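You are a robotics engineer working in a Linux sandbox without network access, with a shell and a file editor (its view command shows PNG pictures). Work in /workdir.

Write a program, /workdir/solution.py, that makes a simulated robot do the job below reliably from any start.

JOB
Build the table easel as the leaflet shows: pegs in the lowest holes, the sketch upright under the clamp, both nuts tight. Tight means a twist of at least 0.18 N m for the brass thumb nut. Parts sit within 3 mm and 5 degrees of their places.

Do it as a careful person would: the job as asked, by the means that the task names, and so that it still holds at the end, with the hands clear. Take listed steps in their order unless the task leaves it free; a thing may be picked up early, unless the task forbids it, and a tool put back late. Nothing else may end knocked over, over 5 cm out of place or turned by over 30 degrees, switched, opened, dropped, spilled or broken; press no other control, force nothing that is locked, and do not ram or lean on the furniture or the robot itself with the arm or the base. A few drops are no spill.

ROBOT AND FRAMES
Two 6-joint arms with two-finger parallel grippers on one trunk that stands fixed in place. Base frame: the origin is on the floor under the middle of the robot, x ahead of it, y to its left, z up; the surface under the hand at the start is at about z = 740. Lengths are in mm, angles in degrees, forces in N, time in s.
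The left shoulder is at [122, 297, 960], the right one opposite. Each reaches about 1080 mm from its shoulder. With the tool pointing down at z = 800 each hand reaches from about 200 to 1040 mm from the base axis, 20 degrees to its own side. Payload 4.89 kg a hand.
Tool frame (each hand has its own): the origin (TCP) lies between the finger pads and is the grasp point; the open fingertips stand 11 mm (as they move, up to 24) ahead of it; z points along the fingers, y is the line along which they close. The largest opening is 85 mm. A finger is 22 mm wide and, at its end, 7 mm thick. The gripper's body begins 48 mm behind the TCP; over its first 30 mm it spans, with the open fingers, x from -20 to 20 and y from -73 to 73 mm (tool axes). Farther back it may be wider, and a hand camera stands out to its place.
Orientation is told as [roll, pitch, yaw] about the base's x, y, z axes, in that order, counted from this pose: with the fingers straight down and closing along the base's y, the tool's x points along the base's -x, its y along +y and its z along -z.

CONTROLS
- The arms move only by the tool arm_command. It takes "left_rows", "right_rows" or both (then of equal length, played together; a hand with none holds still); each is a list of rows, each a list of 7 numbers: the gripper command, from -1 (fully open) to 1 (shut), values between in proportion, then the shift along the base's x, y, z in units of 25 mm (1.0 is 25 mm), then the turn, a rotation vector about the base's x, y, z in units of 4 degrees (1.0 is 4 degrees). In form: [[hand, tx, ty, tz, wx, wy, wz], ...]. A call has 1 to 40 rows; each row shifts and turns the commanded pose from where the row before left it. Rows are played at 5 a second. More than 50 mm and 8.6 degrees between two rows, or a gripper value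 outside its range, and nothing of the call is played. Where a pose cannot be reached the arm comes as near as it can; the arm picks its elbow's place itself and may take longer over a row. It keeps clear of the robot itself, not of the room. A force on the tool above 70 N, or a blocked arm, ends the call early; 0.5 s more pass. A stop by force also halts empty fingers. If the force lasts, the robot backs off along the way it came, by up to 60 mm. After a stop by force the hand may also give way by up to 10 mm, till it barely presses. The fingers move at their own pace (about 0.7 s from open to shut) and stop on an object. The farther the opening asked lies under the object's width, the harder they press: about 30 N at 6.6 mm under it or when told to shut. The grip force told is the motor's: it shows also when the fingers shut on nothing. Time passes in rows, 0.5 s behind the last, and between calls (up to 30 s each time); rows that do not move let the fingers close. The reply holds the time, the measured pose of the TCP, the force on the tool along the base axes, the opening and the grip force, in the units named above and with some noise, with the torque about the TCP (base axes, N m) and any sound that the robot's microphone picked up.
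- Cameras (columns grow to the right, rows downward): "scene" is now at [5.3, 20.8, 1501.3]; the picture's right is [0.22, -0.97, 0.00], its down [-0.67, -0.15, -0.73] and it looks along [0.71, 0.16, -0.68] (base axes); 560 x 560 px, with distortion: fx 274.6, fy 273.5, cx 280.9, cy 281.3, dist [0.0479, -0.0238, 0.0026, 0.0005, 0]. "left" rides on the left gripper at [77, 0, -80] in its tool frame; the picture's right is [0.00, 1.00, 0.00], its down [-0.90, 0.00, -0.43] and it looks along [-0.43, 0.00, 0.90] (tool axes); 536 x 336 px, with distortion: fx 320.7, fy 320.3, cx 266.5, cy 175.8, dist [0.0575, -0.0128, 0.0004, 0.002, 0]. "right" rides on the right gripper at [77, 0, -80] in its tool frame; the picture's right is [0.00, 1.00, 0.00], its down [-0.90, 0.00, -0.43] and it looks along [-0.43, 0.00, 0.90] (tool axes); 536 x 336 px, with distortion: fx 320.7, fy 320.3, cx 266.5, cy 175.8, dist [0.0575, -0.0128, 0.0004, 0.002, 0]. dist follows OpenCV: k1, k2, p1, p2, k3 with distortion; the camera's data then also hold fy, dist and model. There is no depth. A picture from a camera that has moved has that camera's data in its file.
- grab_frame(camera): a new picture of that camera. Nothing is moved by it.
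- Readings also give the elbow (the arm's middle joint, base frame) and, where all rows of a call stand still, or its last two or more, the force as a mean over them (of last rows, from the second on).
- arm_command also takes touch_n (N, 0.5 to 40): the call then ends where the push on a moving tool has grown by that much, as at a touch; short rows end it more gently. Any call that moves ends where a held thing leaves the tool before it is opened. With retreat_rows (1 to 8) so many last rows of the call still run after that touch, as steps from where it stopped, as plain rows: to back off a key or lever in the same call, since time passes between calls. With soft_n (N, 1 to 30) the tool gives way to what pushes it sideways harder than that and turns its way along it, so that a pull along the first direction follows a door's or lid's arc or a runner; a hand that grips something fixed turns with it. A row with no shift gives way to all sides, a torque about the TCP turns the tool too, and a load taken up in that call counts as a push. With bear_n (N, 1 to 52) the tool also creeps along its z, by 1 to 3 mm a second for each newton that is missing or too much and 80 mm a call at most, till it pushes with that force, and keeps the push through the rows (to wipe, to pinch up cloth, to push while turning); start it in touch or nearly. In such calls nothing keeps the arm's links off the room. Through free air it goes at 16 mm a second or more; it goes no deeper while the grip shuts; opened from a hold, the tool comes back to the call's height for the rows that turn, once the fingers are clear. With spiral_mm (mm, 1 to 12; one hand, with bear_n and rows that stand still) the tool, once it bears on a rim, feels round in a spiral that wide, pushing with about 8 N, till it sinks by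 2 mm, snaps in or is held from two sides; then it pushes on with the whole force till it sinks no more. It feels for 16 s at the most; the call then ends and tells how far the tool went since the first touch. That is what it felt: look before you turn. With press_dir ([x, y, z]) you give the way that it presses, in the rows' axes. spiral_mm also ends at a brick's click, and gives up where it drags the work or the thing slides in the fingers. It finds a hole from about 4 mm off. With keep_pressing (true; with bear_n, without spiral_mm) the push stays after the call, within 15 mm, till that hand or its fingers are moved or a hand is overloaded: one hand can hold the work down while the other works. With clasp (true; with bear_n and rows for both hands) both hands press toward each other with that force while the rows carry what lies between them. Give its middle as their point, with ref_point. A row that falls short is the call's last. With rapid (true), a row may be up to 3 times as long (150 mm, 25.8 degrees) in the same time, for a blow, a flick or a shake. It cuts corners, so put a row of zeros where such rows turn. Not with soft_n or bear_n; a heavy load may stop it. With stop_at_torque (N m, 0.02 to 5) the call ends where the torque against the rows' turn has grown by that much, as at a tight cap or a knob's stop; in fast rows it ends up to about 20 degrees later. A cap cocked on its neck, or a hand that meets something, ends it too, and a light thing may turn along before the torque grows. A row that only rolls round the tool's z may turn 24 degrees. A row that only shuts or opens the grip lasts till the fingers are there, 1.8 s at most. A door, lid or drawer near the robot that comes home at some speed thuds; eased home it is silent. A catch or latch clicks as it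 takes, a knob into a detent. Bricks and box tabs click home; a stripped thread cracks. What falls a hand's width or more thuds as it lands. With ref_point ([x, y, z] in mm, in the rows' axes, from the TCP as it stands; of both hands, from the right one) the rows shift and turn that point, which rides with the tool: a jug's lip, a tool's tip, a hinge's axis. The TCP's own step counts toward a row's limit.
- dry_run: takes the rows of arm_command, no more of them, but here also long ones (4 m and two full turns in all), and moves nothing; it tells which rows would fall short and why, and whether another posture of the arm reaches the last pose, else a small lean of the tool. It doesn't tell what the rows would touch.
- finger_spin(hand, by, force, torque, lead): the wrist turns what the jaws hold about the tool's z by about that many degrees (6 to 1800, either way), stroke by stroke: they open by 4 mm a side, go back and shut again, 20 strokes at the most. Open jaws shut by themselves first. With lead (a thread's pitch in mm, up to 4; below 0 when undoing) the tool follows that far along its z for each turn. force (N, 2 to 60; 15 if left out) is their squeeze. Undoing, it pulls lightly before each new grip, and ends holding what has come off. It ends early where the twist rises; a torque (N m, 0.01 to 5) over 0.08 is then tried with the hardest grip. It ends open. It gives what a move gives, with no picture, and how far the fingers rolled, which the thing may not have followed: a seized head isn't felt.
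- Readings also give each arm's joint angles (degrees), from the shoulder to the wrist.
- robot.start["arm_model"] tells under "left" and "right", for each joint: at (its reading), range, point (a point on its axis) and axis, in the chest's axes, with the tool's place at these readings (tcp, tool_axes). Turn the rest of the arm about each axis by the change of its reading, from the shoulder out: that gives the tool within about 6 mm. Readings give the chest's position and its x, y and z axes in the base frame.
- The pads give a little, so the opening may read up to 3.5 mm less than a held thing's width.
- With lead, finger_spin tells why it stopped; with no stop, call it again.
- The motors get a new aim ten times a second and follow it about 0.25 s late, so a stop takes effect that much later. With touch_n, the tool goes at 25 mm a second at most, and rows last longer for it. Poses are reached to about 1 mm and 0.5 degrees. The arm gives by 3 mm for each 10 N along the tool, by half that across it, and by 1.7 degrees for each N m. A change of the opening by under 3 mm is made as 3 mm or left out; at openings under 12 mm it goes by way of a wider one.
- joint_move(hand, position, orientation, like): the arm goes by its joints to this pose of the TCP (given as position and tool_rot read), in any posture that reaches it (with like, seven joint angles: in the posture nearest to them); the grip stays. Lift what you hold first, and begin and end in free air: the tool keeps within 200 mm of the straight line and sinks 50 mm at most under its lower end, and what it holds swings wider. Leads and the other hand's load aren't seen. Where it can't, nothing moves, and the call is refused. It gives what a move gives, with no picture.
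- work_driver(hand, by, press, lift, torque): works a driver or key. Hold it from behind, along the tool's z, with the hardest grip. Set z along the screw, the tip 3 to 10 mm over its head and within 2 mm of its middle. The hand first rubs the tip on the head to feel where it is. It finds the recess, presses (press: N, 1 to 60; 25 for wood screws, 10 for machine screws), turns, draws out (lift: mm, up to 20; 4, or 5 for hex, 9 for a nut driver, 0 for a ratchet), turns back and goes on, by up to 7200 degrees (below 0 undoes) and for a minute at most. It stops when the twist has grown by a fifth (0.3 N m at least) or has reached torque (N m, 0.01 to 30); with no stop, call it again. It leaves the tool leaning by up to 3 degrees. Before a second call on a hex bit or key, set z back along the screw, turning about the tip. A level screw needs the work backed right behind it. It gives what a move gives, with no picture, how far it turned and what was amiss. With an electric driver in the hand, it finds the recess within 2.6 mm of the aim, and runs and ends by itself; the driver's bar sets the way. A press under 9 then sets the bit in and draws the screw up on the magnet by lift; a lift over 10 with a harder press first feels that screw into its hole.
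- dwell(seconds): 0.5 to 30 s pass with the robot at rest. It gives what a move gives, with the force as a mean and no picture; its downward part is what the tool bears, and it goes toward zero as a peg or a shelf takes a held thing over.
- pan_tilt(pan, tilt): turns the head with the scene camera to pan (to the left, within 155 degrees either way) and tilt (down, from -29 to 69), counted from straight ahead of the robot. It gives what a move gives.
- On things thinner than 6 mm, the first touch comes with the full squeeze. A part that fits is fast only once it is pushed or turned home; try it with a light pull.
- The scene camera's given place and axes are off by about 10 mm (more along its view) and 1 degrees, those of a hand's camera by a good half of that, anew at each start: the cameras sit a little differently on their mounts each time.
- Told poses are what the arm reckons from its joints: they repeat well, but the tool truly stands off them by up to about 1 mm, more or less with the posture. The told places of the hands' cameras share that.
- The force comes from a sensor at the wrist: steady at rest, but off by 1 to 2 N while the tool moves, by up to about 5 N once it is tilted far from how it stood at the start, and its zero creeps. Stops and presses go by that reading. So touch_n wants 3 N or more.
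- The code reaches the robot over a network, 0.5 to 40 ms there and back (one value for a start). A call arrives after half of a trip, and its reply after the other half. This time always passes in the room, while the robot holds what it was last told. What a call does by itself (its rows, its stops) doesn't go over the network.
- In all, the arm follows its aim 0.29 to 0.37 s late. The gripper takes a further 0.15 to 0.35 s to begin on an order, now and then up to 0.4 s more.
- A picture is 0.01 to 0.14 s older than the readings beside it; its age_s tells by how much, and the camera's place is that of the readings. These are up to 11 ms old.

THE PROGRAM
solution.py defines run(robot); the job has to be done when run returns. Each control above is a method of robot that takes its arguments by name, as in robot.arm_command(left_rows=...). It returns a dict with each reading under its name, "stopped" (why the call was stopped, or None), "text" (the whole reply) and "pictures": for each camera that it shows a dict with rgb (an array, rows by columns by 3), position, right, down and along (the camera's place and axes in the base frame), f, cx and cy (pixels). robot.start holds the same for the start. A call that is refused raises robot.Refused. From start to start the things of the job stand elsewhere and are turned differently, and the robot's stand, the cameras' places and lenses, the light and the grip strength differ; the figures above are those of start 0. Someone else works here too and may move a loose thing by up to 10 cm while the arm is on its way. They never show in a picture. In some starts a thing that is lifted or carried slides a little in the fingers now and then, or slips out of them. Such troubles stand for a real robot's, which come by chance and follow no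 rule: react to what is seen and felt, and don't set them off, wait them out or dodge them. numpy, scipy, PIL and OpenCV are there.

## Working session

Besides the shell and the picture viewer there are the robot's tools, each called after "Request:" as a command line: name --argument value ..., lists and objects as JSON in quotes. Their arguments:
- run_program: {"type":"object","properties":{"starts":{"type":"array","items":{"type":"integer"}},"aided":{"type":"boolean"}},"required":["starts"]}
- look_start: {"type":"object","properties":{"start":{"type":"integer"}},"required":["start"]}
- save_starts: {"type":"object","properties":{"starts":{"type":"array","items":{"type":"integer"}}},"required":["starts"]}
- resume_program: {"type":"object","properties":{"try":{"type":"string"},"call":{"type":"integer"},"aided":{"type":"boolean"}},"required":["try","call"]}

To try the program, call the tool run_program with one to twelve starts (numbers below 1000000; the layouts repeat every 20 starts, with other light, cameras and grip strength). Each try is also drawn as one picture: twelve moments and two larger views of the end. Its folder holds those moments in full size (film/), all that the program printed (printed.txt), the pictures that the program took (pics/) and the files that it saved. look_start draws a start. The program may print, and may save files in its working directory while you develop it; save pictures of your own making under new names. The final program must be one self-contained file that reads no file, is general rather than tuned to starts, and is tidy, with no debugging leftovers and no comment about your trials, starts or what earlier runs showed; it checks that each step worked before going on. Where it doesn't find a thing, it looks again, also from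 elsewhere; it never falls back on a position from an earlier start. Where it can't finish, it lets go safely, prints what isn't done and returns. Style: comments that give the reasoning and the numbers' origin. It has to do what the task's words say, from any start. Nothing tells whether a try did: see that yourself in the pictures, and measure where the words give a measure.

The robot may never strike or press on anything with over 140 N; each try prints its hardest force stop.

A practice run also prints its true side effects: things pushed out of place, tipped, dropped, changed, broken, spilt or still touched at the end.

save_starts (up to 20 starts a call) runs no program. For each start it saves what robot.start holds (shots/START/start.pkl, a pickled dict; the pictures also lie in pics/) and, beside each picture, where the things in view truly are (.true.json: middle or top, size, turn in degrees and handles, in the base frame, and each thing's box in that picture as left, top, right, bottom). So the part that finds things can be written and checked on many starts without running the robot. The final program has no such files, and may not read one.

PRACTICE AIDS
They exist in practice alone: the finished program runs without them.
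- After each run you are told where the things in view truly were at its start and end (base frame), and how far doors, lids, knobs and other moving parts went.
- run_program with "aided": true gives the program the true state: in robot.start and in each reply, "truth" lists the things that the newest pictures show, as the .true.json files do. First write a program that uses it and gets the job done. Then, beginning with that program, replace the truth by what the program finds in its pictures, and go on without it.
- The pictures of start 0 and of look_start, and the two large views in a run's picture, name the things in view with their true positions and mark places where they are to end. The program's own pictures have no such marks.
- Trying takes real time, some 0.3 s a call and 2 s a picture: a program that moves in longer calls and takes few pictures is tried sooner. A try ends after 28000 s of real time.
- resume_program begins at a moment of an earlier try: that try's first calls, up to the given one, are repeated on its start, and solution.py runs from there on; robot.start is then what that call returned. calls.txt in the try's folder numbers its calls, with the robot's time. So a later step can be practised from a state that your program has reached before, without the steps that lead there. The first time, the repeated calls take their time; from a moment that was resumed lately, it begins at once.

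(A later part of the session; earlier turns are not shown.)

```bash
cd /workdir; for s in 131 136; do echo "== $s"; awk '/take canvas/{f=1} /take clamp/{f=0} f' runs/043_start$s/log.txt | sed 's/  */ /g' | grep -v "seat \|arrived\|found [^c]" | cut -c1-150 | head -60; done; for s in 129 130 132 133 134 135; do awk '/take canvas/{f=1} /take clamp/{f=0} f' runs/043_start$s/log.txt | grep -E "sight|in hand|loose|SLID|result" | sed 's/  */ /g' | cut -c1-70 | tr '\n' '|'; echo; done
```

```text
== 131
 590.9 take canvas right merit -4.9 cost 0.0 opening 38
 598.4 sight canvas [ 0.18 -0.3 -0.09 0. 0. 0.07] 0.90
 601.5 down [ 1.09 0.23 -0.76 0.3 -0.1 -0.32] [-0.2 1.1 0.7] None 
 603.4 shut [ 1.06 0.33 -0.96 0.2 -0.1 -0.32] 15.70 30.30 [-0.36 1.05 0.97]
 612.1 in hand [ 0.7 0.12 -0. -0.01 0. -0.02] 0.77
 612.1 loose [ 1.29 -3.23 -0. ] 0.90 0.88
 612.1 easel [ 0.98 -0.41 1.1 -0. 0. 0.34] 0.78
 612.1 mate [ 0.82 -0.09 -0.35 0.07 -0.16 -0.04] 0.85 top [ 0.21 -0.33 -0.35]
 612.1 mate [-0.01 -0.03 -0. 0.01 -0. 0. ] 0.00 top [-0.01 -0.06 -0. ]
 618.0 [ 0. -0.66 8.05 -0.36 -0.06 -0.12] [0. 0. 0.] [0. 0. 0.] 15.70
 618.9 [-0.29 -0.69 6.13 -0.36 0.24 -0.07] [-0.2 0.25 2.39] [-0.07 0.03 0.01] 15.70
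 619.8 [-0.53 -0.62 5.45 -0.35 0.55 -0.11] [-0.41 -0.48 4.59] [-0.01 -0.01 0.02] 15.70
 619.8 stuck 0 0 5.45
 624.9 [-0.3 -0.6 8.76 -0.06 -0.06 -0.12] [0. 0. 0.] [0. 0. 0.] 15.70
 625.8 [-0.6 -0.9 7.19 -0.16 0.14 -0.09] [-0.1 -0.31 1.06] [0.02 0.08 0.01] 15.70
 626.7 [-0.83 -0.81 5.84 -0.26 0.45 -0.13] [ 1.38 -1.56 4.9 ] [ 0.12 0.4 -0.01] 15.70
 626.7 stuck 1.90 0.00 5.84
 631.8 [ 0.4 -0.55 8.54 -0.36 -0.15 -0.14] [0. 0. 0.] [0. 0. 0.] 15.70
 632.7 [-0.8 -0.41 7.34 -0.06 0.14 -0.09] [-1. 1.62 1.63] [-0.14 -0.06 0.02] 15.70
 633.6 [-0.4 -0.79 6.12 -0.16 0.24 -0.07] [0.59 0.87 3.94] [-0.09 0.21 0.03] 15.70
 633.6 stuck -1.90 0.00 6.12
 638.8 [-0.85 -0.5 9.42 -0.16 0.24 -0.07] [0. 0. 0.] [0. 0. 0.] 15.70
 639.6 [-0.75 -0.26 7.13 -0.16 0.24 -0.07] [-0.3 -0.2 -0.04] [ 0.05 -0.08 -0. ] 15.70
 640.5 [-1.34 0.33 5.67 -0.16 0.63 0.01] [ 0.89 -0.75 2.81] [0.05 0.22 0.04] 15.70
 641.4 [-1.38 0.25 4.68 -0.05 0.85 -0.05] [ 1.68 -1.32 5.76] [0.19 0.39 0.02] 15.70
 641.4 stuck 0.95 1.65 4.68
 646.5 [-0.04 -1.76 7.88 -1.06 0.04 -0.1 ] [0. 0. 0.] [0. 0. 0.] 15.70
 647.4 [-0.54 -1.62 6.64 -0.86 0.14 -0.08] [ 0.29 -0.4 2.06] [ 0.11 -0.02 -0.02] 15.70
 648.3 [-1.04 -1.5 5.52 -0.76 0.43 -0.02] [ 0.89 -0.92 4.2 ] [ 0.23 0.2 -0.02] 15.70
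 648.3 stuck -0.95 -1.65 5.52
 653.4 [-0.55 0.6 8.46 0.14 -0.06 -0.12] [0. 0. 0.] [0. 0. 0.] 15.70
 654.3 [-0.85 -0.01 6.39 0.04 0.04 -0.1 ] [ 0.1 -0.21 1.08] [-0.03 0.05 0.04] 15.70
 655.2 [-1.19 0.08 5.06 0.14 0.35 -0.15] [ 1.19 -0.78 4.03] [0.08 0.31 0.02] 15.70
 655.2 stuck -0.95 1.65 5.06
 660.3 [-0.25 -1.69 8.05 -0.96 0.04 -0.1 ] [0. 0. 0.] [0. 0. 0.] 15.70
 661.2 [-1.05 -1.64 7.26 -0.76 0.04 -0.1 ] [-0.31 -0.26 1.88] [ 0.07 -0.11 -0.02] 15.70
 662.1 [-1.58 -1.68 6.09 -0.76 0.45 -0.12] [ 0.29 -0.72 4.24] [ 0.13 0.17 -0.03] 15.70
 662.1 stuck 0.95 -1.65 6.09
 663.0 TROUBLE the canvas sticks 6 mm short of its place 
 670.1 in hand [ 0.75 0.02 0. -0. 0. 0.01] 0.81
 675.4 # right ['stopped in row 24 (right hand): TOUCH'] [-0.2 1.5 -0.2] 15.70
 675.4 set down [ 0.34 -1.34 8.51] [-0.2 1.5 1.4] stopped in row 24 (right hand): the force on the tool changed by as much as was asked; the commanded
 714.1 found clamp 0.89 [787.84 352.67 745.16] -85
 714.1 found cup 0.78 [ 570.24 -299.48 739.76] 0
 739.3 hunt canvas 0.96 [ 599.64 -394.39 803.26] 5
 739.3 close 1.15 [ 599.75 -394.39 802.98] tilt 0.00
 739.3 == checkpoint 108
 739.3 take canvas right merit -5.1 cost 0.0 opening 38
 749.0 sight canvas [ 0.07 -0.06 -0.07 0. -0. -0.05] 0.94
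 751.9 down [-0.01 0.04 -0.82 0.1 -0.1 0.05] [0.5 1.4 0.6] None 
 753.8 shut [-0.01 0.04 -0.82 0.1 -0.1 0.05] 15.70 29.20 [0.49 1.31 1.1 ]
 762.3 in hand [ 0.01 -0.02 -0.05 0. -0. 0.03] 0.87
 762.3 easel [ 1.36 -0.51 1.2 -0. 0. 0.22] 0.66
 762.3 mate [ 0.97 -0.07 -0.46 0.07 -0.18 -0.06] 0.80 top [ 0.5 -0.66 -0.82]
 762.3 mate [ 0. 0.02 0. -0.01 0. -0. ] 0.14 top [-0. -0.01 -0. ]
 768.1 [-0.29 -0.87 7.91 -0.33 0.19 -0.16] [0. 0. 0.] [0. 0. 0.] 15.70
 768.9 [-0.18 -0.53 5.64 -0.43 0.09 -0.18] [ 0.39 -0.54 1.22] [-0.02 -0.07 -0.02] 15.70
 769.8 [ 0.23 -0.21 2.87 -0.23 0.09 -0.18] [0.2 0.08 0.63] [-0.01 -0.12 -0. ] 15.70
 770.7 [ 0.23 -0.35 0.97 -0.13 0.09 -0.18] [0.2 0.01 1.02] [ 0.06 -0.15 0.01] 15.70
 771.5 [-0.07 -0.42 -1.83 -0.13 -0.01 -0.2 ] [0.3 0.01 2.04] [ 0.08 -0.14 -0. ] 15.70
== 136
 341.6 take canvas right merit -5.4 cost 0.0 opening 38
 349.7 sight canvas [ 0.31 -1.72 0.06 -0. 0. -0.1 ] 0.79
 353.5 down [ 0.52 0.87 -0.58 0.1 -0.1 -0.26] [-0.2 0. 0.2] None 
 355.3 shut [ 0.55 0.97 -0.68 0.1 -0.1 -0.26] 15.60 25.60 [-0.13 -0.07 0.14]
 364.6 in hand [-1.65 0.1 -0.08 -0. -0.01 -0.06] 0.53
 364.6 loose [-0.33 -5.68 5.49] 0.89 0.81
 364.6 SLID
 364.6 easel [ 1.42 -1.09 1.16 -0. 0. 0.71] 0.60
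 364.6 mate [ 0. -0. 0. 0. 0. -0.] 0.00 top [-0. -0. -0.]
 364.6 mate [ 1.56 -0.14 -0.66 0.11 -0.31 -0.09] 0.81 top [ 0.38 -0.54 -0.67]
 368.4 [ 0.26 -0.97 8.15 -0.41 -0.18 -0.15] [0. 0. 0.] [0. 0. 0.] 15.60
 369.2 [ 0.04 -0.82 6.29 -0.21 -0.08 -0.15] [0.18 0.6 1.03] [-0.08 0.16 0.02] 15.60
 370.1 [ 0.02 -0.87 3.13 -0.21 -0.08 -0.15] [ 0.4 0.54 -0.2 ] [-0.04 0.25 0.02] 15.60
 370.9 [ 0.14 -1.02 0.86 -0.21 -0.08 -0.15] [ 0.4 0.56 -0.3 ] [-0.05 0.14 0.03] 15.60
 371.7 [-0.11 -0.74 -1.22 -0.21 -0.08 -0.15] [-0.95 0.76 0.75] [-0.06 -0.11 0.05] 15.60
 372.6 [ 0.49 -0.88 -2.18 -0.11 -0.3 -0.1 ] [-0.98 0.68 4.09] [-0.11 -0.3 0.04] 15.60
 376.5 result [ 0.89 0.49 1.09 -0.17 -0.3 -0.84] 0.57 [0.57, 0.58, 0.53]
 391.1 result [-0.71 -1.36 -1.55 -1.1 -0.11 -0.35] 0.38 [0.38, 0.37, 0.26]
 391.1 TROUBLE the canvas is not seen in its place 
 427.1 found clamp 0.89 [744.18 364.29 745.39] -86
 427.1 found cup 0.72 [670.36 -59.53 739.99] 0
 453.1 hunt canvas 0.42 [924.38 105.44 755.99] 3
 453.1 close 0.67 [928.42 117.94 747.03] tilt 90.15
 453.1 == checkpoint 108
 453.1 TROUBLE no hand can bring a canvas to its place 
 488.9 found clamp 0.88 [744.54 364.28 745.39] -87
 488.9 found cup 0.86 [671.28 -59.19 739.99] 0
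 511.2 hunt canvas 0.43 [ 614.27 -239.01 755.99] 5
 511.2 close 0.26 [ 610.61 -238.7 764.85] tilt 90.00
 533.6 hunt canvas 0.30 [1014.14 -171.5 811.49] 4
 533.6 close 0.26 [1013.95 -174.3 824.36] tilt 0.00
 533.6 == checkpoint 208
 545.1 result [ 0.33 0.48 -0.42 -0.19 -0.3 0.11] 0.46 [0.46, 0.46, 0.46]
 558.7 result [-9.07 0.89 -0.65 -0. 0.07 0.14] 0.95 [0.95, 0.95, 0.48]
 558.7 result [-4.46 -1.95 6.77 0.09 0.27 0.15] 0.85 [0.85, 0.85, 0.84]
 558.7 AGAIN 6.77 True
 568.3 [-0.16 -0.07 6.55 -0.1 0.1 0.01] [0. 0. 0.] [0. 0. 0.] 16.10
 569.1 [-0.13 -0.16 6.47 -0.2 0.1 0.01] [-0.41 -0.78 3.98] [0.01 0.01 0.01] 16.10
 570.0 [ 0.1 -0.2 6.26 -0.1 -0.02 0.09] [-0.27 -1.59 10.24] [0.1 0.23 0.04] 16.10
 573.9 result [ 0.34 0.48 -0.5 -0.19 -0.31 0.07] 0.47 [0.47, 0.47, 0.47]
 587.5 result [-9.07 0.66 -0.82 -0.08 0.02 0.14] 0.95 [0.95, 0.95, 0.36]
 587.5 == checkpoint 9
 379.9 sight canvas [-0.02 1.05 -0.15 0. -0. -0.09] 0.94| 393.9 in hand [-1.35 0.07 -0.03 0. -0.01 -0.03] 0.63| 393.9 loose [ 2.02 -3.36 -2.25] 0.90 0.86| 393.9 SLID| 405.1 result [ 3.38 0.55 -1.06 0. -0.45 0.18] 0.95 [0.95, 0.95, 0.68]|
 404.3 sight canvas [-0.06 -0.1 0.01 0. -0. -0.06] 0.90| 418.4 in hand [-0.02 -0.07 -0.07 0. -0.01 0.03] 0.90| 431.6 result [-0.18 0.46 -0.68 -0.21 0.07 -0.2 ] 0.89 [0.89, 0.89, 0.|
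 446.5 sight canvas [-0.23 0.33 0.24 -0. 0. 0. ] 0.90| 459.1 in hand [-0.17 0.03 -0.05 -0. -0. -0.02] 0.90| 473.5 result [-0.22 0.65 -0.45 -0.25 -0.07 -0.31] 0.88 [0.88, 0.88, 0|
 384.4 sight canvas [ 0.14 -0.24 -0.12 0. -0. -0.04] 0.88| 397.6 in hand [-0.11 0.01 -0.08 -0. -0.01 -0. ] 0.83| 410.9 result [ 0.25 0.35 -0.47 -0.14 -0.09 -0.07] 0.81 [0.81, 0.81, 0|
 372.2 sight canvas [-0.32 -0.64 0.41 0. -0. -0.08] 0.84| 384.9 in hand [-0.03 -0.02 -0.07 0. -0.01 0.03] 0.89| 398.4 result [ 0.16 0.54 0.97 -0.24 -0.14 -0.23] 0.92 [0.92, 0.92, 0.|
 391.6 sight canvas [-0.61 0.23 0.45 -0. -0. -0.22] 0.90| 404.6 in hand [ 0.72 0.08 -0.04 -0. -0. -0.02] 0.90| 416.8 result [-0.52 0.46 -1.2 -0.18 0.05 -0.1 ] 0.93 [0.93, 0.93, 0.9|
```

```bash
cd /workdir/dev; python3 -c "
from mont import mont
import glob
fs=[]
for s in (136,129,131):
    d='/workdir/runs/043_start%d/'%s
    fs+=[sorted(glob.glob(d+'s*_'+x+'.jpg'))[0] for x in ['sight_canvas','line_canvas','done_canvas']]
mont(fs,'/workdir/m0.png',3,0.62)"
```

```text
(no output)
```

View /workdir/m0.png

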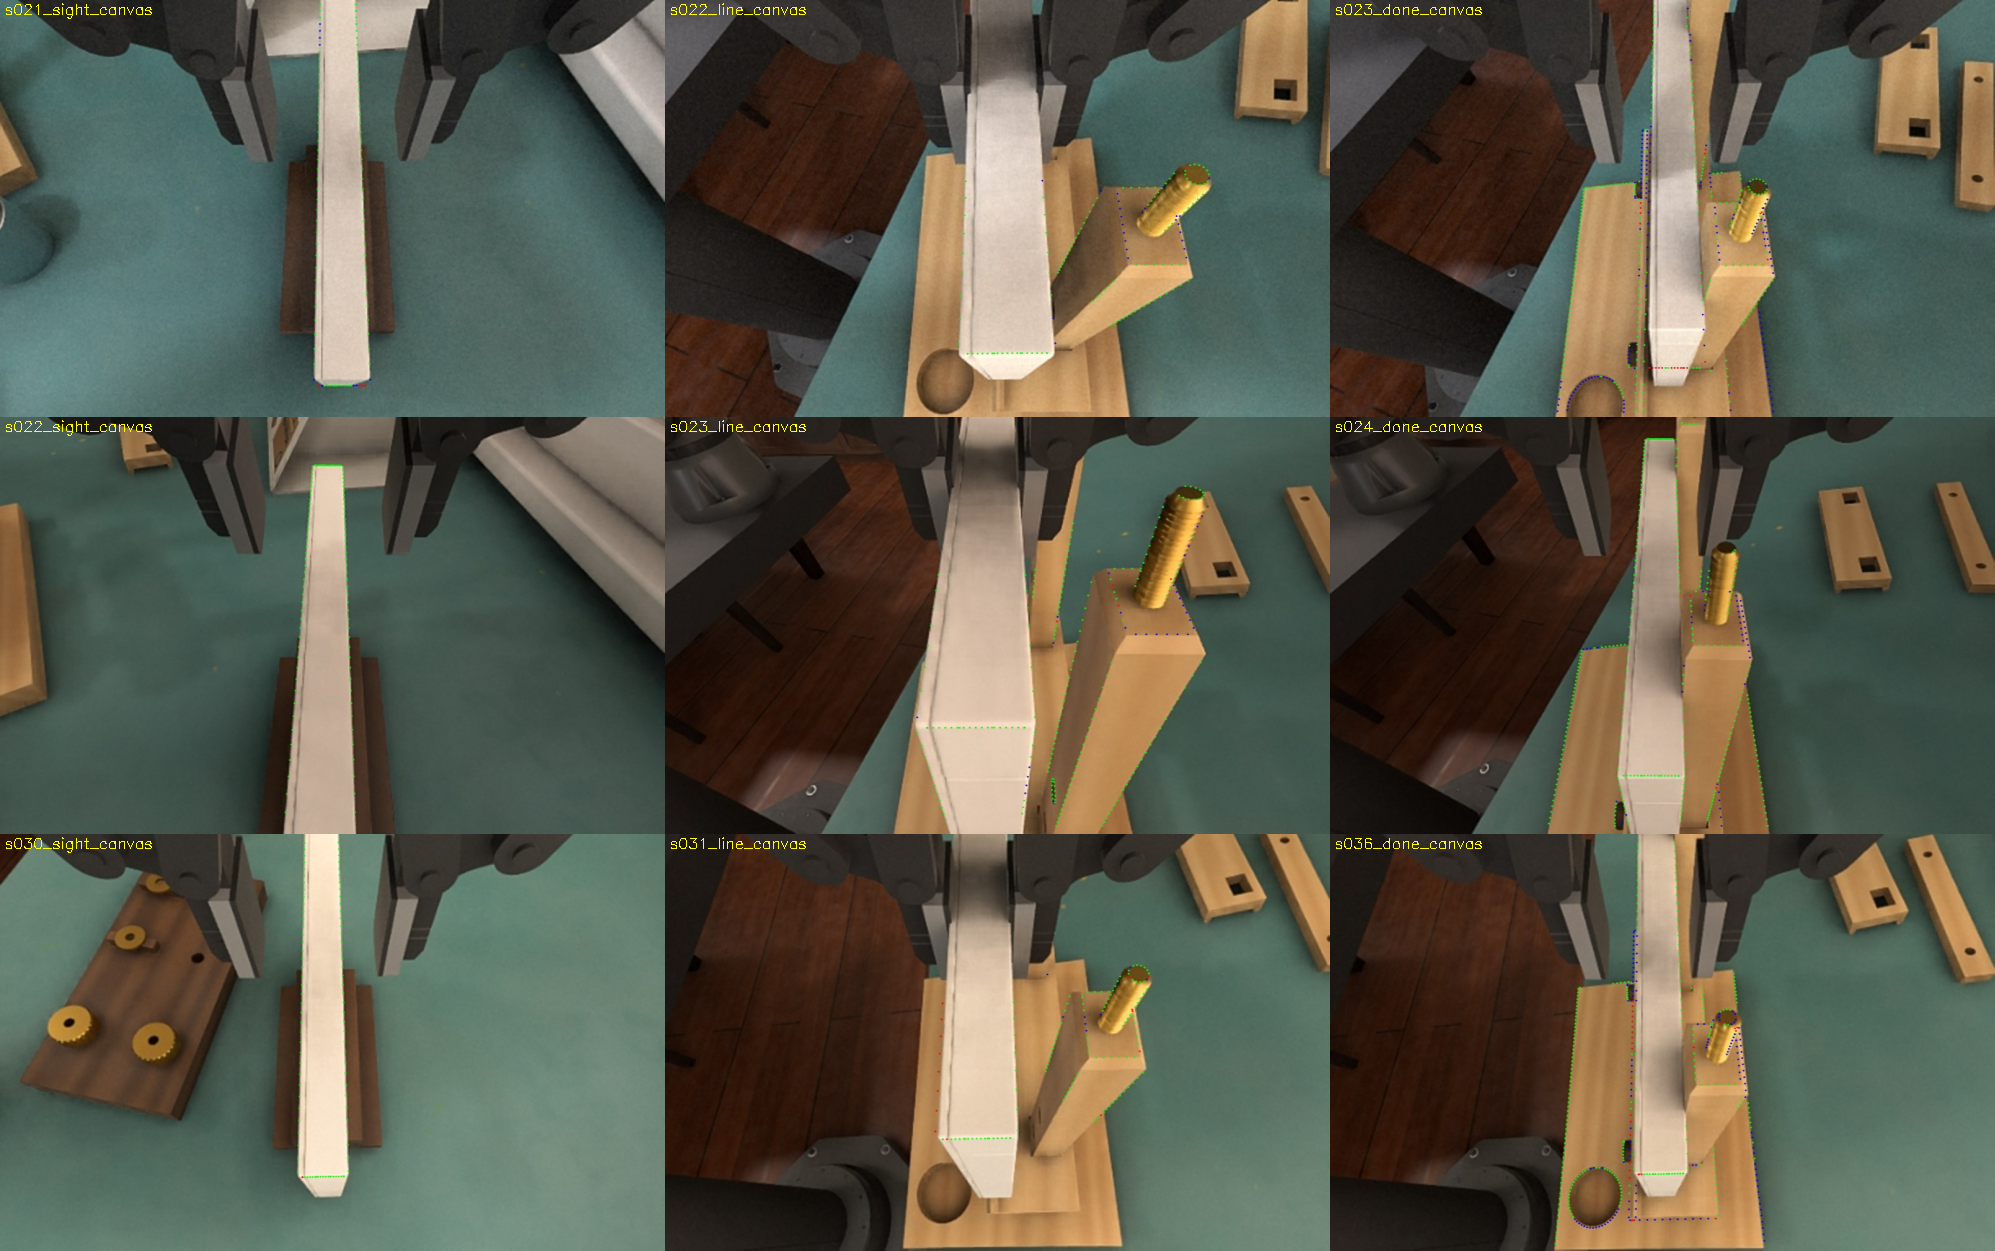

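```bash
cd /workdir/dev; cat > t_cv2.py <<'E'
from vw import *
from t_hand import find
import re
from mont import mont
def shape(bottom):
    s=plain_shape(CANVAS)
    for side in(-1,1):
        s.edge(*(CANVAS*(side/2,y,1) for y in(-.5,.5)),Z,side*X,step=.9)
        if bottom: s.edge(*(CANVAS*(side/2,y,0) for y in(-.5,.5)),unit(side*X+.12*Z),step=.9)
    return s
ims=[]
for st in (129,131,136,130,132,133,134,135):
    run='043_start%d'%st; L=open(f'/workdir/runs/{run}/log.txt').read(); L=L[L.index('take canvas'):]
    tm=float(re.search(r'([\d.]+) +in hand',L)[1]); W,arm,v=load(None,find(run,tm)); th=arm.load
    pads=arm.pose@shift(0,0,12); g0=arm.pose@th.held
    for b in (0,1):
        SHAPES['canvas']=shape(b); R=[]
        for x,z,t in itertools.product((-6,0,6),(-12,-6,0),(-8,-4,0,4,8)):
            pose=pads@shift(x,0,z)@ry(t)@inv(pads)@g0
            m,e=fit([v],[Thing('canvas',pose)],pads,(3,.3,3,.2,3.7,.2),W.solids([th]),(12,6,3,2.5))
            d=untwist(inv(pads)@m@pose@inv(g0)@pads)[[0,2,4]]
            if all(np.abs(d-r[1]).max()>1 for r in R): R.append((e,d,m@pose))
        R.sort(key=lambda r:-r[0]); print(st,b,*['%.2f %s'%(e,d.round(1)) for e,d,_ in R[:4]])
    if st in(129,131,136,130): ims.append(zoom(v,[Thing('canvas',R[0][2])],apply(arm.pose,(55,0,-11)),half=110,s=2))
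mont(ims,'/workdir/m0.png',4,1,flip=False)
E
python3 t_cv2.py; cd /workdir; for s in 133 134; do grep -E "hunt nut|close|take nut|TROUBLE|checkpoint" runs/043_start$s/log.txt | sed 's/  */ /g' | cut -c1-90 | sed -n '/fallen/,$p' | head -32; done
```

```text
129 0 0.88 [-0.8  4.2 -1.3] 0.86 [-1.6  2.7 -2.4] 0.77 [3.2 2.3 1.7] 0.71 [-5.  -0.5 -6.9]
129 1 0.88 [-0.8  4.2 -1.3] 0.86 [-1.6  2.7 -2.4] 0.77 [3.2 2.3 1.7] 0.71 [-5.  -0.5 -6.9]
131 0 0.90 [-1.6  2.5 -0.8] 0.90 [-1.7  3.8  0.7] 0.90 [-1.   4.9  2. ] 0.90 [0.5 6.  3.5]
131 1 0.92 [-0.7  4.5  2.5] 0.91 [-4.4 -1.6 -6. ] 0.91 [-4.9 -8.2 -9.9] 0.91 [-5.3 -6.3 -9.9]
136 0 0.90 [-3.2 -1.  -2.3] 0.90 [-2.5 -0.1 -0.7] 0.90 [-1.7  1.8  1.3] 0.89 [-3.8 -2.4 -3.9]
136 1 0.93 [-3.7 -2.3 -3.7] 0.88 [-4.3 -4.6 -5.7] 0.85 [-4.7 -6.  -7.3] 0.85 [-0.9 -9.6 -0.3]
130 0 0.90 [-0.1  0.6 -0.1] 0.90 [0.3 2.7 2.4] 0.89 [1.8 3.8 3.8] 0.86 [-2.6 -7.5 -7.5]
130 1 0.94 [-0.6  0.1  0.3] 0.91 [-2.2 -6.3 -6.3] 0.88 [-4.1 -7.4 -9.1] 0.86 [-4.4 -5.4 -9. ]
132 0 0.90 [-0.9 -2.4 -2.6] 0.90 [ 0.1  0.2 -0.1] 0.87 [-3.9  0.6 -8.4] 0.86 [2.  3.5 3.9]
132 1 0.91 [-4.   0.4 -8.6] 0.91 [ 0.2  0.1 -0. ] 0.87 [-3.5 -7.  -8.2] 0.80 [  1.2 -11.4  -0.2]
133 0 0.90 [-1.1 -2.  -2.8] 0.87 [-2.  -5.5 -5.9] 0.83 [-1.6 -2.6 -4.3] 0.83 [-0.1  0.6 -0.4]
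133 1 0.87 [ 0.1  0.2 -0. ] 0.85 [-1.3 -1.9 -3.5] 0.79 [-2.5 -7.2 -7.6] 0.75 [2.2 4.4 4.4]
134 0 0.90 [-1.2 -1.6 -2.8] 0.90 [-0.8 -0.3 -1.7] 0.90 [-0.3  0.6 -0.6] 0.90 [1.7 4.2 3.6]
134 1 0.94 [-0.   0.8  0. ] 0.86 [-2.7 -7.1 -7.7] 0.83 [  1.1 -13.4  -0.4] 0.62 [1.5 3.8 3.3]
135 0 0.90 [-0.8  0.3 -0. ] 0.90 [-0.2  1.3  1.1] 0.90 [-3.5 -6.5 -7.2] 0.90 [-2.4 -3.  -3.9]
135 1 0.94 [-0.5 -0.2  0.3] 0.94 [-3.4 -6.2 -7. ] 0.79 [2.  4.3 5.3] 0.62 [ 7.9 -5.7 -7.8]
 717.7 TROUBLE the nut has fallen off its stud 
 777.6 hunt nut 0.88 [ 707.1 -280.38 768.24] 5
 777.6 close 0.92 [ 707.18 -280.26 767.53] tilt 0.00
 799.7 hunt nut 0.82 [1008.74 -16.43 748.24] 3
 799.7 close 0.91 [1008.05 -16.09 747.44] tilt 180.00
 799.7 == checkpoint 113
 799.7 take nut right merit -12.7 cost 10.0 opening 48
 832.0 take nut left merit 0.0 cost 0.0 opening 48
1054.3 == checkpoint 14
1054.3 take nut right merit -17.4 cost 10.0 opening 48
1075.8 TROUBLE no free way for the right arm 
1088.5 TROUBLE no free way for the right arm 
1088.5 TROUBLE no free way for the right arm 
1088.5 TROUBLE no free way for the right arm 
1088.5 TROUBLE no free way for the right arm 
1088.5 TROUBLE no free way for the right arm 
 653.4 TROUBLE the nut has fallen off its stud 
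 711.9 hunt nut 0.84 [ 545.37 -354.31 767.25] 5
 711.9 close 0.89 [ 545.26 -354.21 767.4 ] tilt 0.00
 737.6 hunt nut 0.40 [725.36 -10.26 752.09] 5
 737.6 close 0.83 [727.31 -11.1 747.59] tilt 180.00
 737.6 == checkpoint 113
 737.6 take nut right merit -1.1 cost 0.0 opening 48
 980.0 == checkpoint 14
 980.0 take nut right merit -19.6 cost 10.0 opening 48
 980.0 TROUBLE no free way for the right arm 
1049.2 hunt nut 0.58 [727.43 -11.39 747.25] 5
1049.2 close 0.83 [727.31 -11.05 747.54] tilt 180.00
1049.2 == checkpoint 114
1049.2 take nut right merit -21.5 cost 10.0 opening 48
1049.2 TROUBLE no free way for the right arm 
1126.0 hunt nut 0.65 [727.55 -11.08 747.25] 5
1126.0 close 0.81 [727.61 -11.13 747.15] tilt 180.00
1126.0 == checkpoint 214
1126.0 take nut right merit -26.1 cost 10.0 opening 48
1126.0 TROUBLE no free way for the right arm 
1203.1 hunt nut 0.43 [716.16 -5.17 772.09] 5
1203.1 close 0.82 [727.05 -11.11 747.21] tilt 180.00
1203.1 == checkpoint 314
1203.1 take nut right merit -30.1 cost 10.0 opening 48
1203.1 TROUBLE no free way for the right arm 
1277.0 hunt nut 0.58 [727.57 -11.22 747.25] 5
1277.0 close 0.82 [727.35 -10.88 747.45] tilt 180.00
1277.0 == checkpoint 414
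1277.0 take nut right merit -34.9 cost 10.0 opening 48
1277.0 TROUBLE no free way for the right arm 
1355.0 hunt nut 0.65 [727.46 -11.17 747.25] 5
1355.0 close 0.84 [727.39 -11.07 747.39] tilt 180.00
```

View /workdir/m0.png

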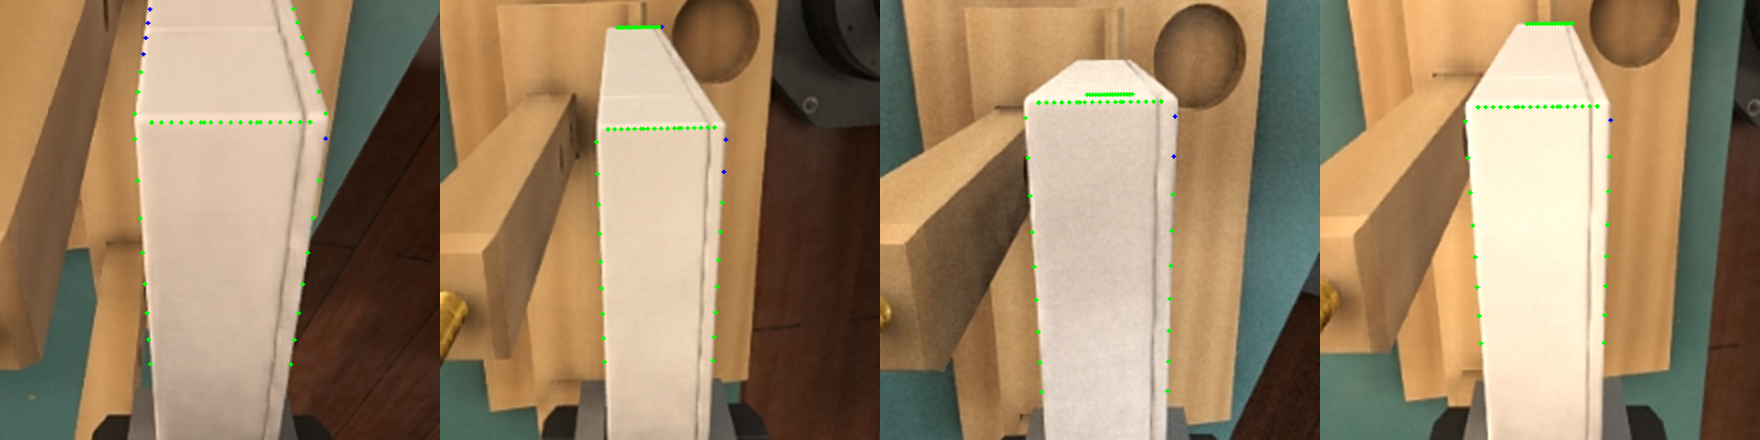

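View /workdir/runs/043_start132/film.png

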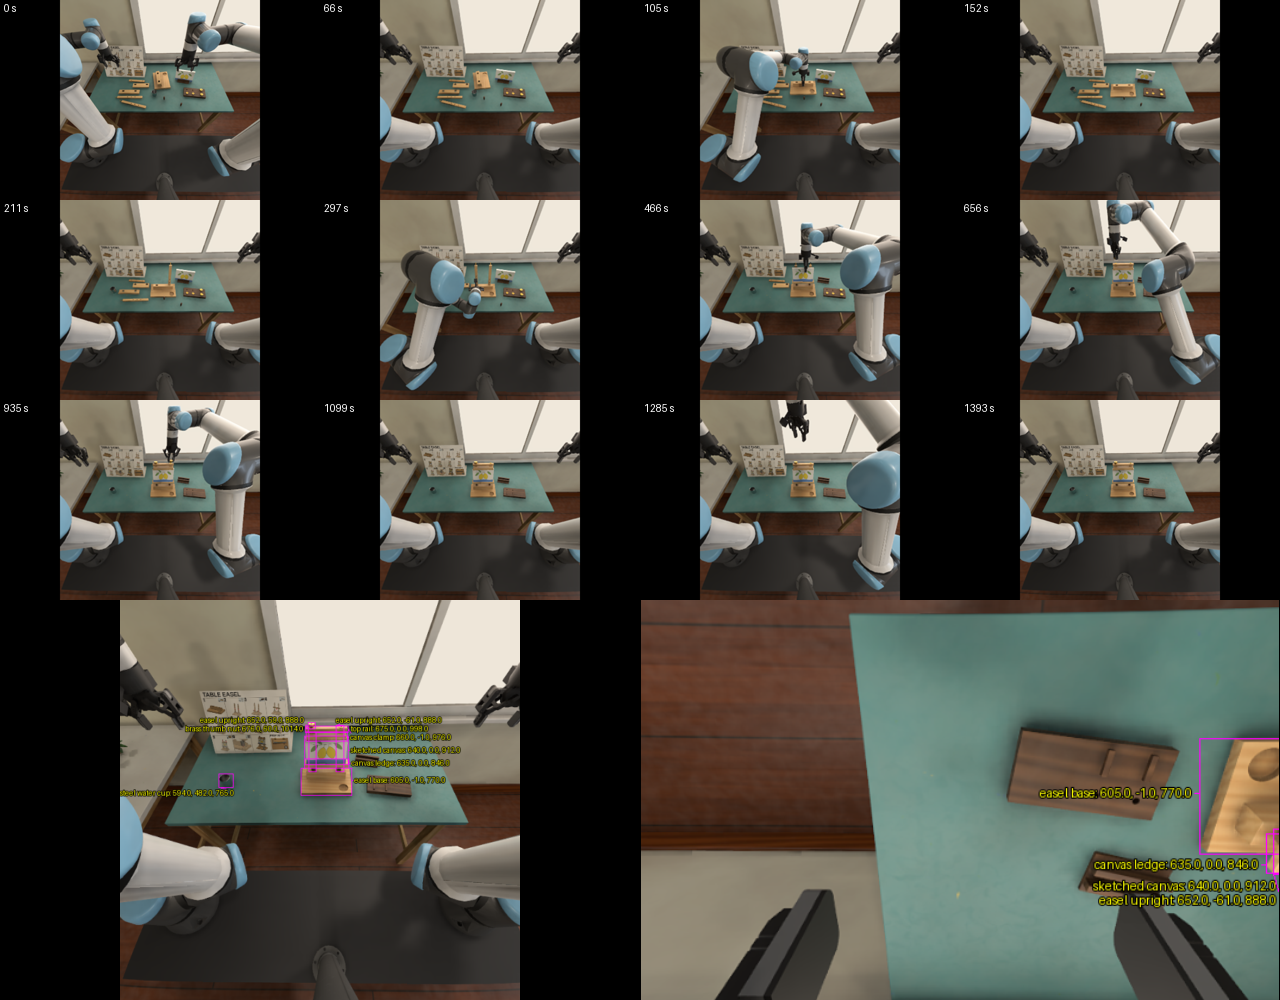

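```bash
cd /workdir/dev; ls ../runs/043_start133/ | grep -E "trouble|hunt|sight_nut" | tr '\n' ' '; cat > t_133.py <<'E'
from t_st import *
import time
for run,n in (('043_start133',14),('043_start134',14)):
    W=state(run,n); th=W.loose('nut')[0]; print(run,th.middle(),W.base.pose[:3,3])
    hs=W.holds(th,th.pose); print(len(hs),'holds')
    for h in hs[:10]:
        a=h.arm; a.opening=a.width=h.opening; T=moved(th.pose@h.grip.entry,(0,0,HOVER)); t0=time.time()
        g['log']=lambda *a:None
        r=W.route(a,T); q=a.posture(T)[0]
        print(' ',a.side,'%.1f'%h.merit,'z',T[:3,2].round(2),'q',q.round(),'room %.0f'%W.room_along(a,[T],W.obstacles(a)),'route',r and len(r),'%.1fs'%(time.time()-t0))
print(a.posture(a.rest)[0].round(), a.range)
E
python3 t_133.py
```

```text
s045_sight_nut.jpg s046_sight_nut.jpg s050_trouble.jpg s051_hunt_nut.jpg s052_hunt_nut.jpg s053_sight_nut.jpg s054_sight_nut.jpg s059_sight_nut.jpg s060_trouble.jpg s061_trouble.jpg s062_trouble.jpg s063_trouble.jpg s064_trouble.jpg s065_trouble.jpg 043_start133 [1008.05  -16.09  747.44] [615.08  31.45 740.81]
8 holds
  right -12.8 z [ 0.35  0.61 -0.71] q [  7.  79.  25. 136.  56. 137.] room 49 route 21 0.0s
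  right -13.6 z [ 0.71 -0.   -0.71] q [  19.   77.   32.  153.  103. -166.] room 26 route 30 3.5s
  right -13.8 z [ 0.61  0.35 -0.71] q [ 13.  74.  39. 157.  78. 168.] room 49 route 21 0.0s
  right -13.8 z [ 0.61  0.35 -0.71] q [ 13.  74.  39. 157.  78. -12.] room 44 route 21 0.0s
  left -14.1 z [ 0.61 -0.35 -0.71] q [ 15.  77.  33. 154.  79. 169.] room 47 route 26 0.2s
  left -14.9 z [ 0.61 -0.35 -0.71] q [ 15.  77.  33. 154.  79. -11.] room 47 route 25 0.2s
  right -15.0 z [ 0.71 -0.   -0.71] q [ 19.  77.  32. 153. 103.  14.] room 26 route 25 3.8s
  right -22.8 z [ 0.35  0.61 -0.71] q [  7.  79.  25. 136.  56. -43.] room 42 route 21 0.0s
043_start134 [727.31 -11.1  747.59] [607.57 -49.07 740.38]
6 holds
  left -10.0 z [-0.36 -0.61 -0.71] q [10. 56. 61. 97. 48. 62.] room 31 route 19 0.1s
  left -12.3 z [-0.36 -0.61 -0.71] q [  10.   56.   61.   97.   48. -118.] room 31 route 21 0.1s
  right -12.6 z [-0.61  0.36 -0.71] q [12. 71. 26. 61. 61. 33.] room 39 route None 7.2s
  right -14.8 z [-0.61  0.36 -0.71] q [  12.   71.   26.   61.   61. -147.] room 46 route None 6.8s
  right -17.1 z [-0.35  0.62 -0.71] q [ 9. 54. 64. 99. 49. 62.] room 11 route None 6.1s
  right -17.1 z [-0.35  0.62 -0.71] q [   9.   54.   64.   99.   49. -118.] room 11 route None 5.9s
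[-25. -14. 100.  86.  90. -25.] [[-170.  170.]
 [ -95.  112.]
 [   2.  164.]
 [ -66.  273.]
 [-170.  170.]
 [-175.  175.]]
```

```bash
cd /workdir/dev && wc -l p*.py x_dev.py && cat build.py
```

```text
    90 p1_geometry.py
    99 p2_shapes.py
   165 p3_parts.py
   151 p4_fit.py
   210 p5_arm.py
   180 p6_room.py
   254 p7_sight.py
   283 p8_hands.py
   762 p9_job.py
    34 x_dev.py
  2228 total
# build.py [final] [strict] [stop=N] [resume=TRY:STEP] [extra files]
import sys,glob,pickle,base64
src=''.join(open(p).read() for p in sorted(glob.glob('/workdir/dev/p[0-9]*_*.py')))
args=sys.argv[1:]; kv=dict(a.split('=') for a in args if '=' in a)
if 'final' in args: src=''.join(l for l in src.splitlines(True) if not l.rstrip().endswith('#DEV'))
else:
    res=None
    if 'resume' in kv:
        t,k=kv['resume'].split(':'); raw=open(f'/workdir/runs/{t}/state_{int(k):02d}.pkl','rb').read(); res=base64.b64encode(raw).decode()
        tm=pickle.loads(raw)['time']; calls=[l.split() for l in open(f'/workdir/runs/{t}/calls.txt')]
        print('resume at call',[c for c in calls if abs(float(c[1])-tm)<.16],tm)
    src+='\n\n'+open('/workdir/dev/x_dev.py').read()+f'\nSTRICT={"strict" in args}\nSTOP={kv.get("stop",99)}\nRESUME={res!r}\n'
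    for e in args:
        if e.endswith('.py'): src+='\n\n'+open('/workdir/dev/'+e).read()
open('/workdir/solution.py','w').write(src)
print(len(src.splitlines()),'lines')
```

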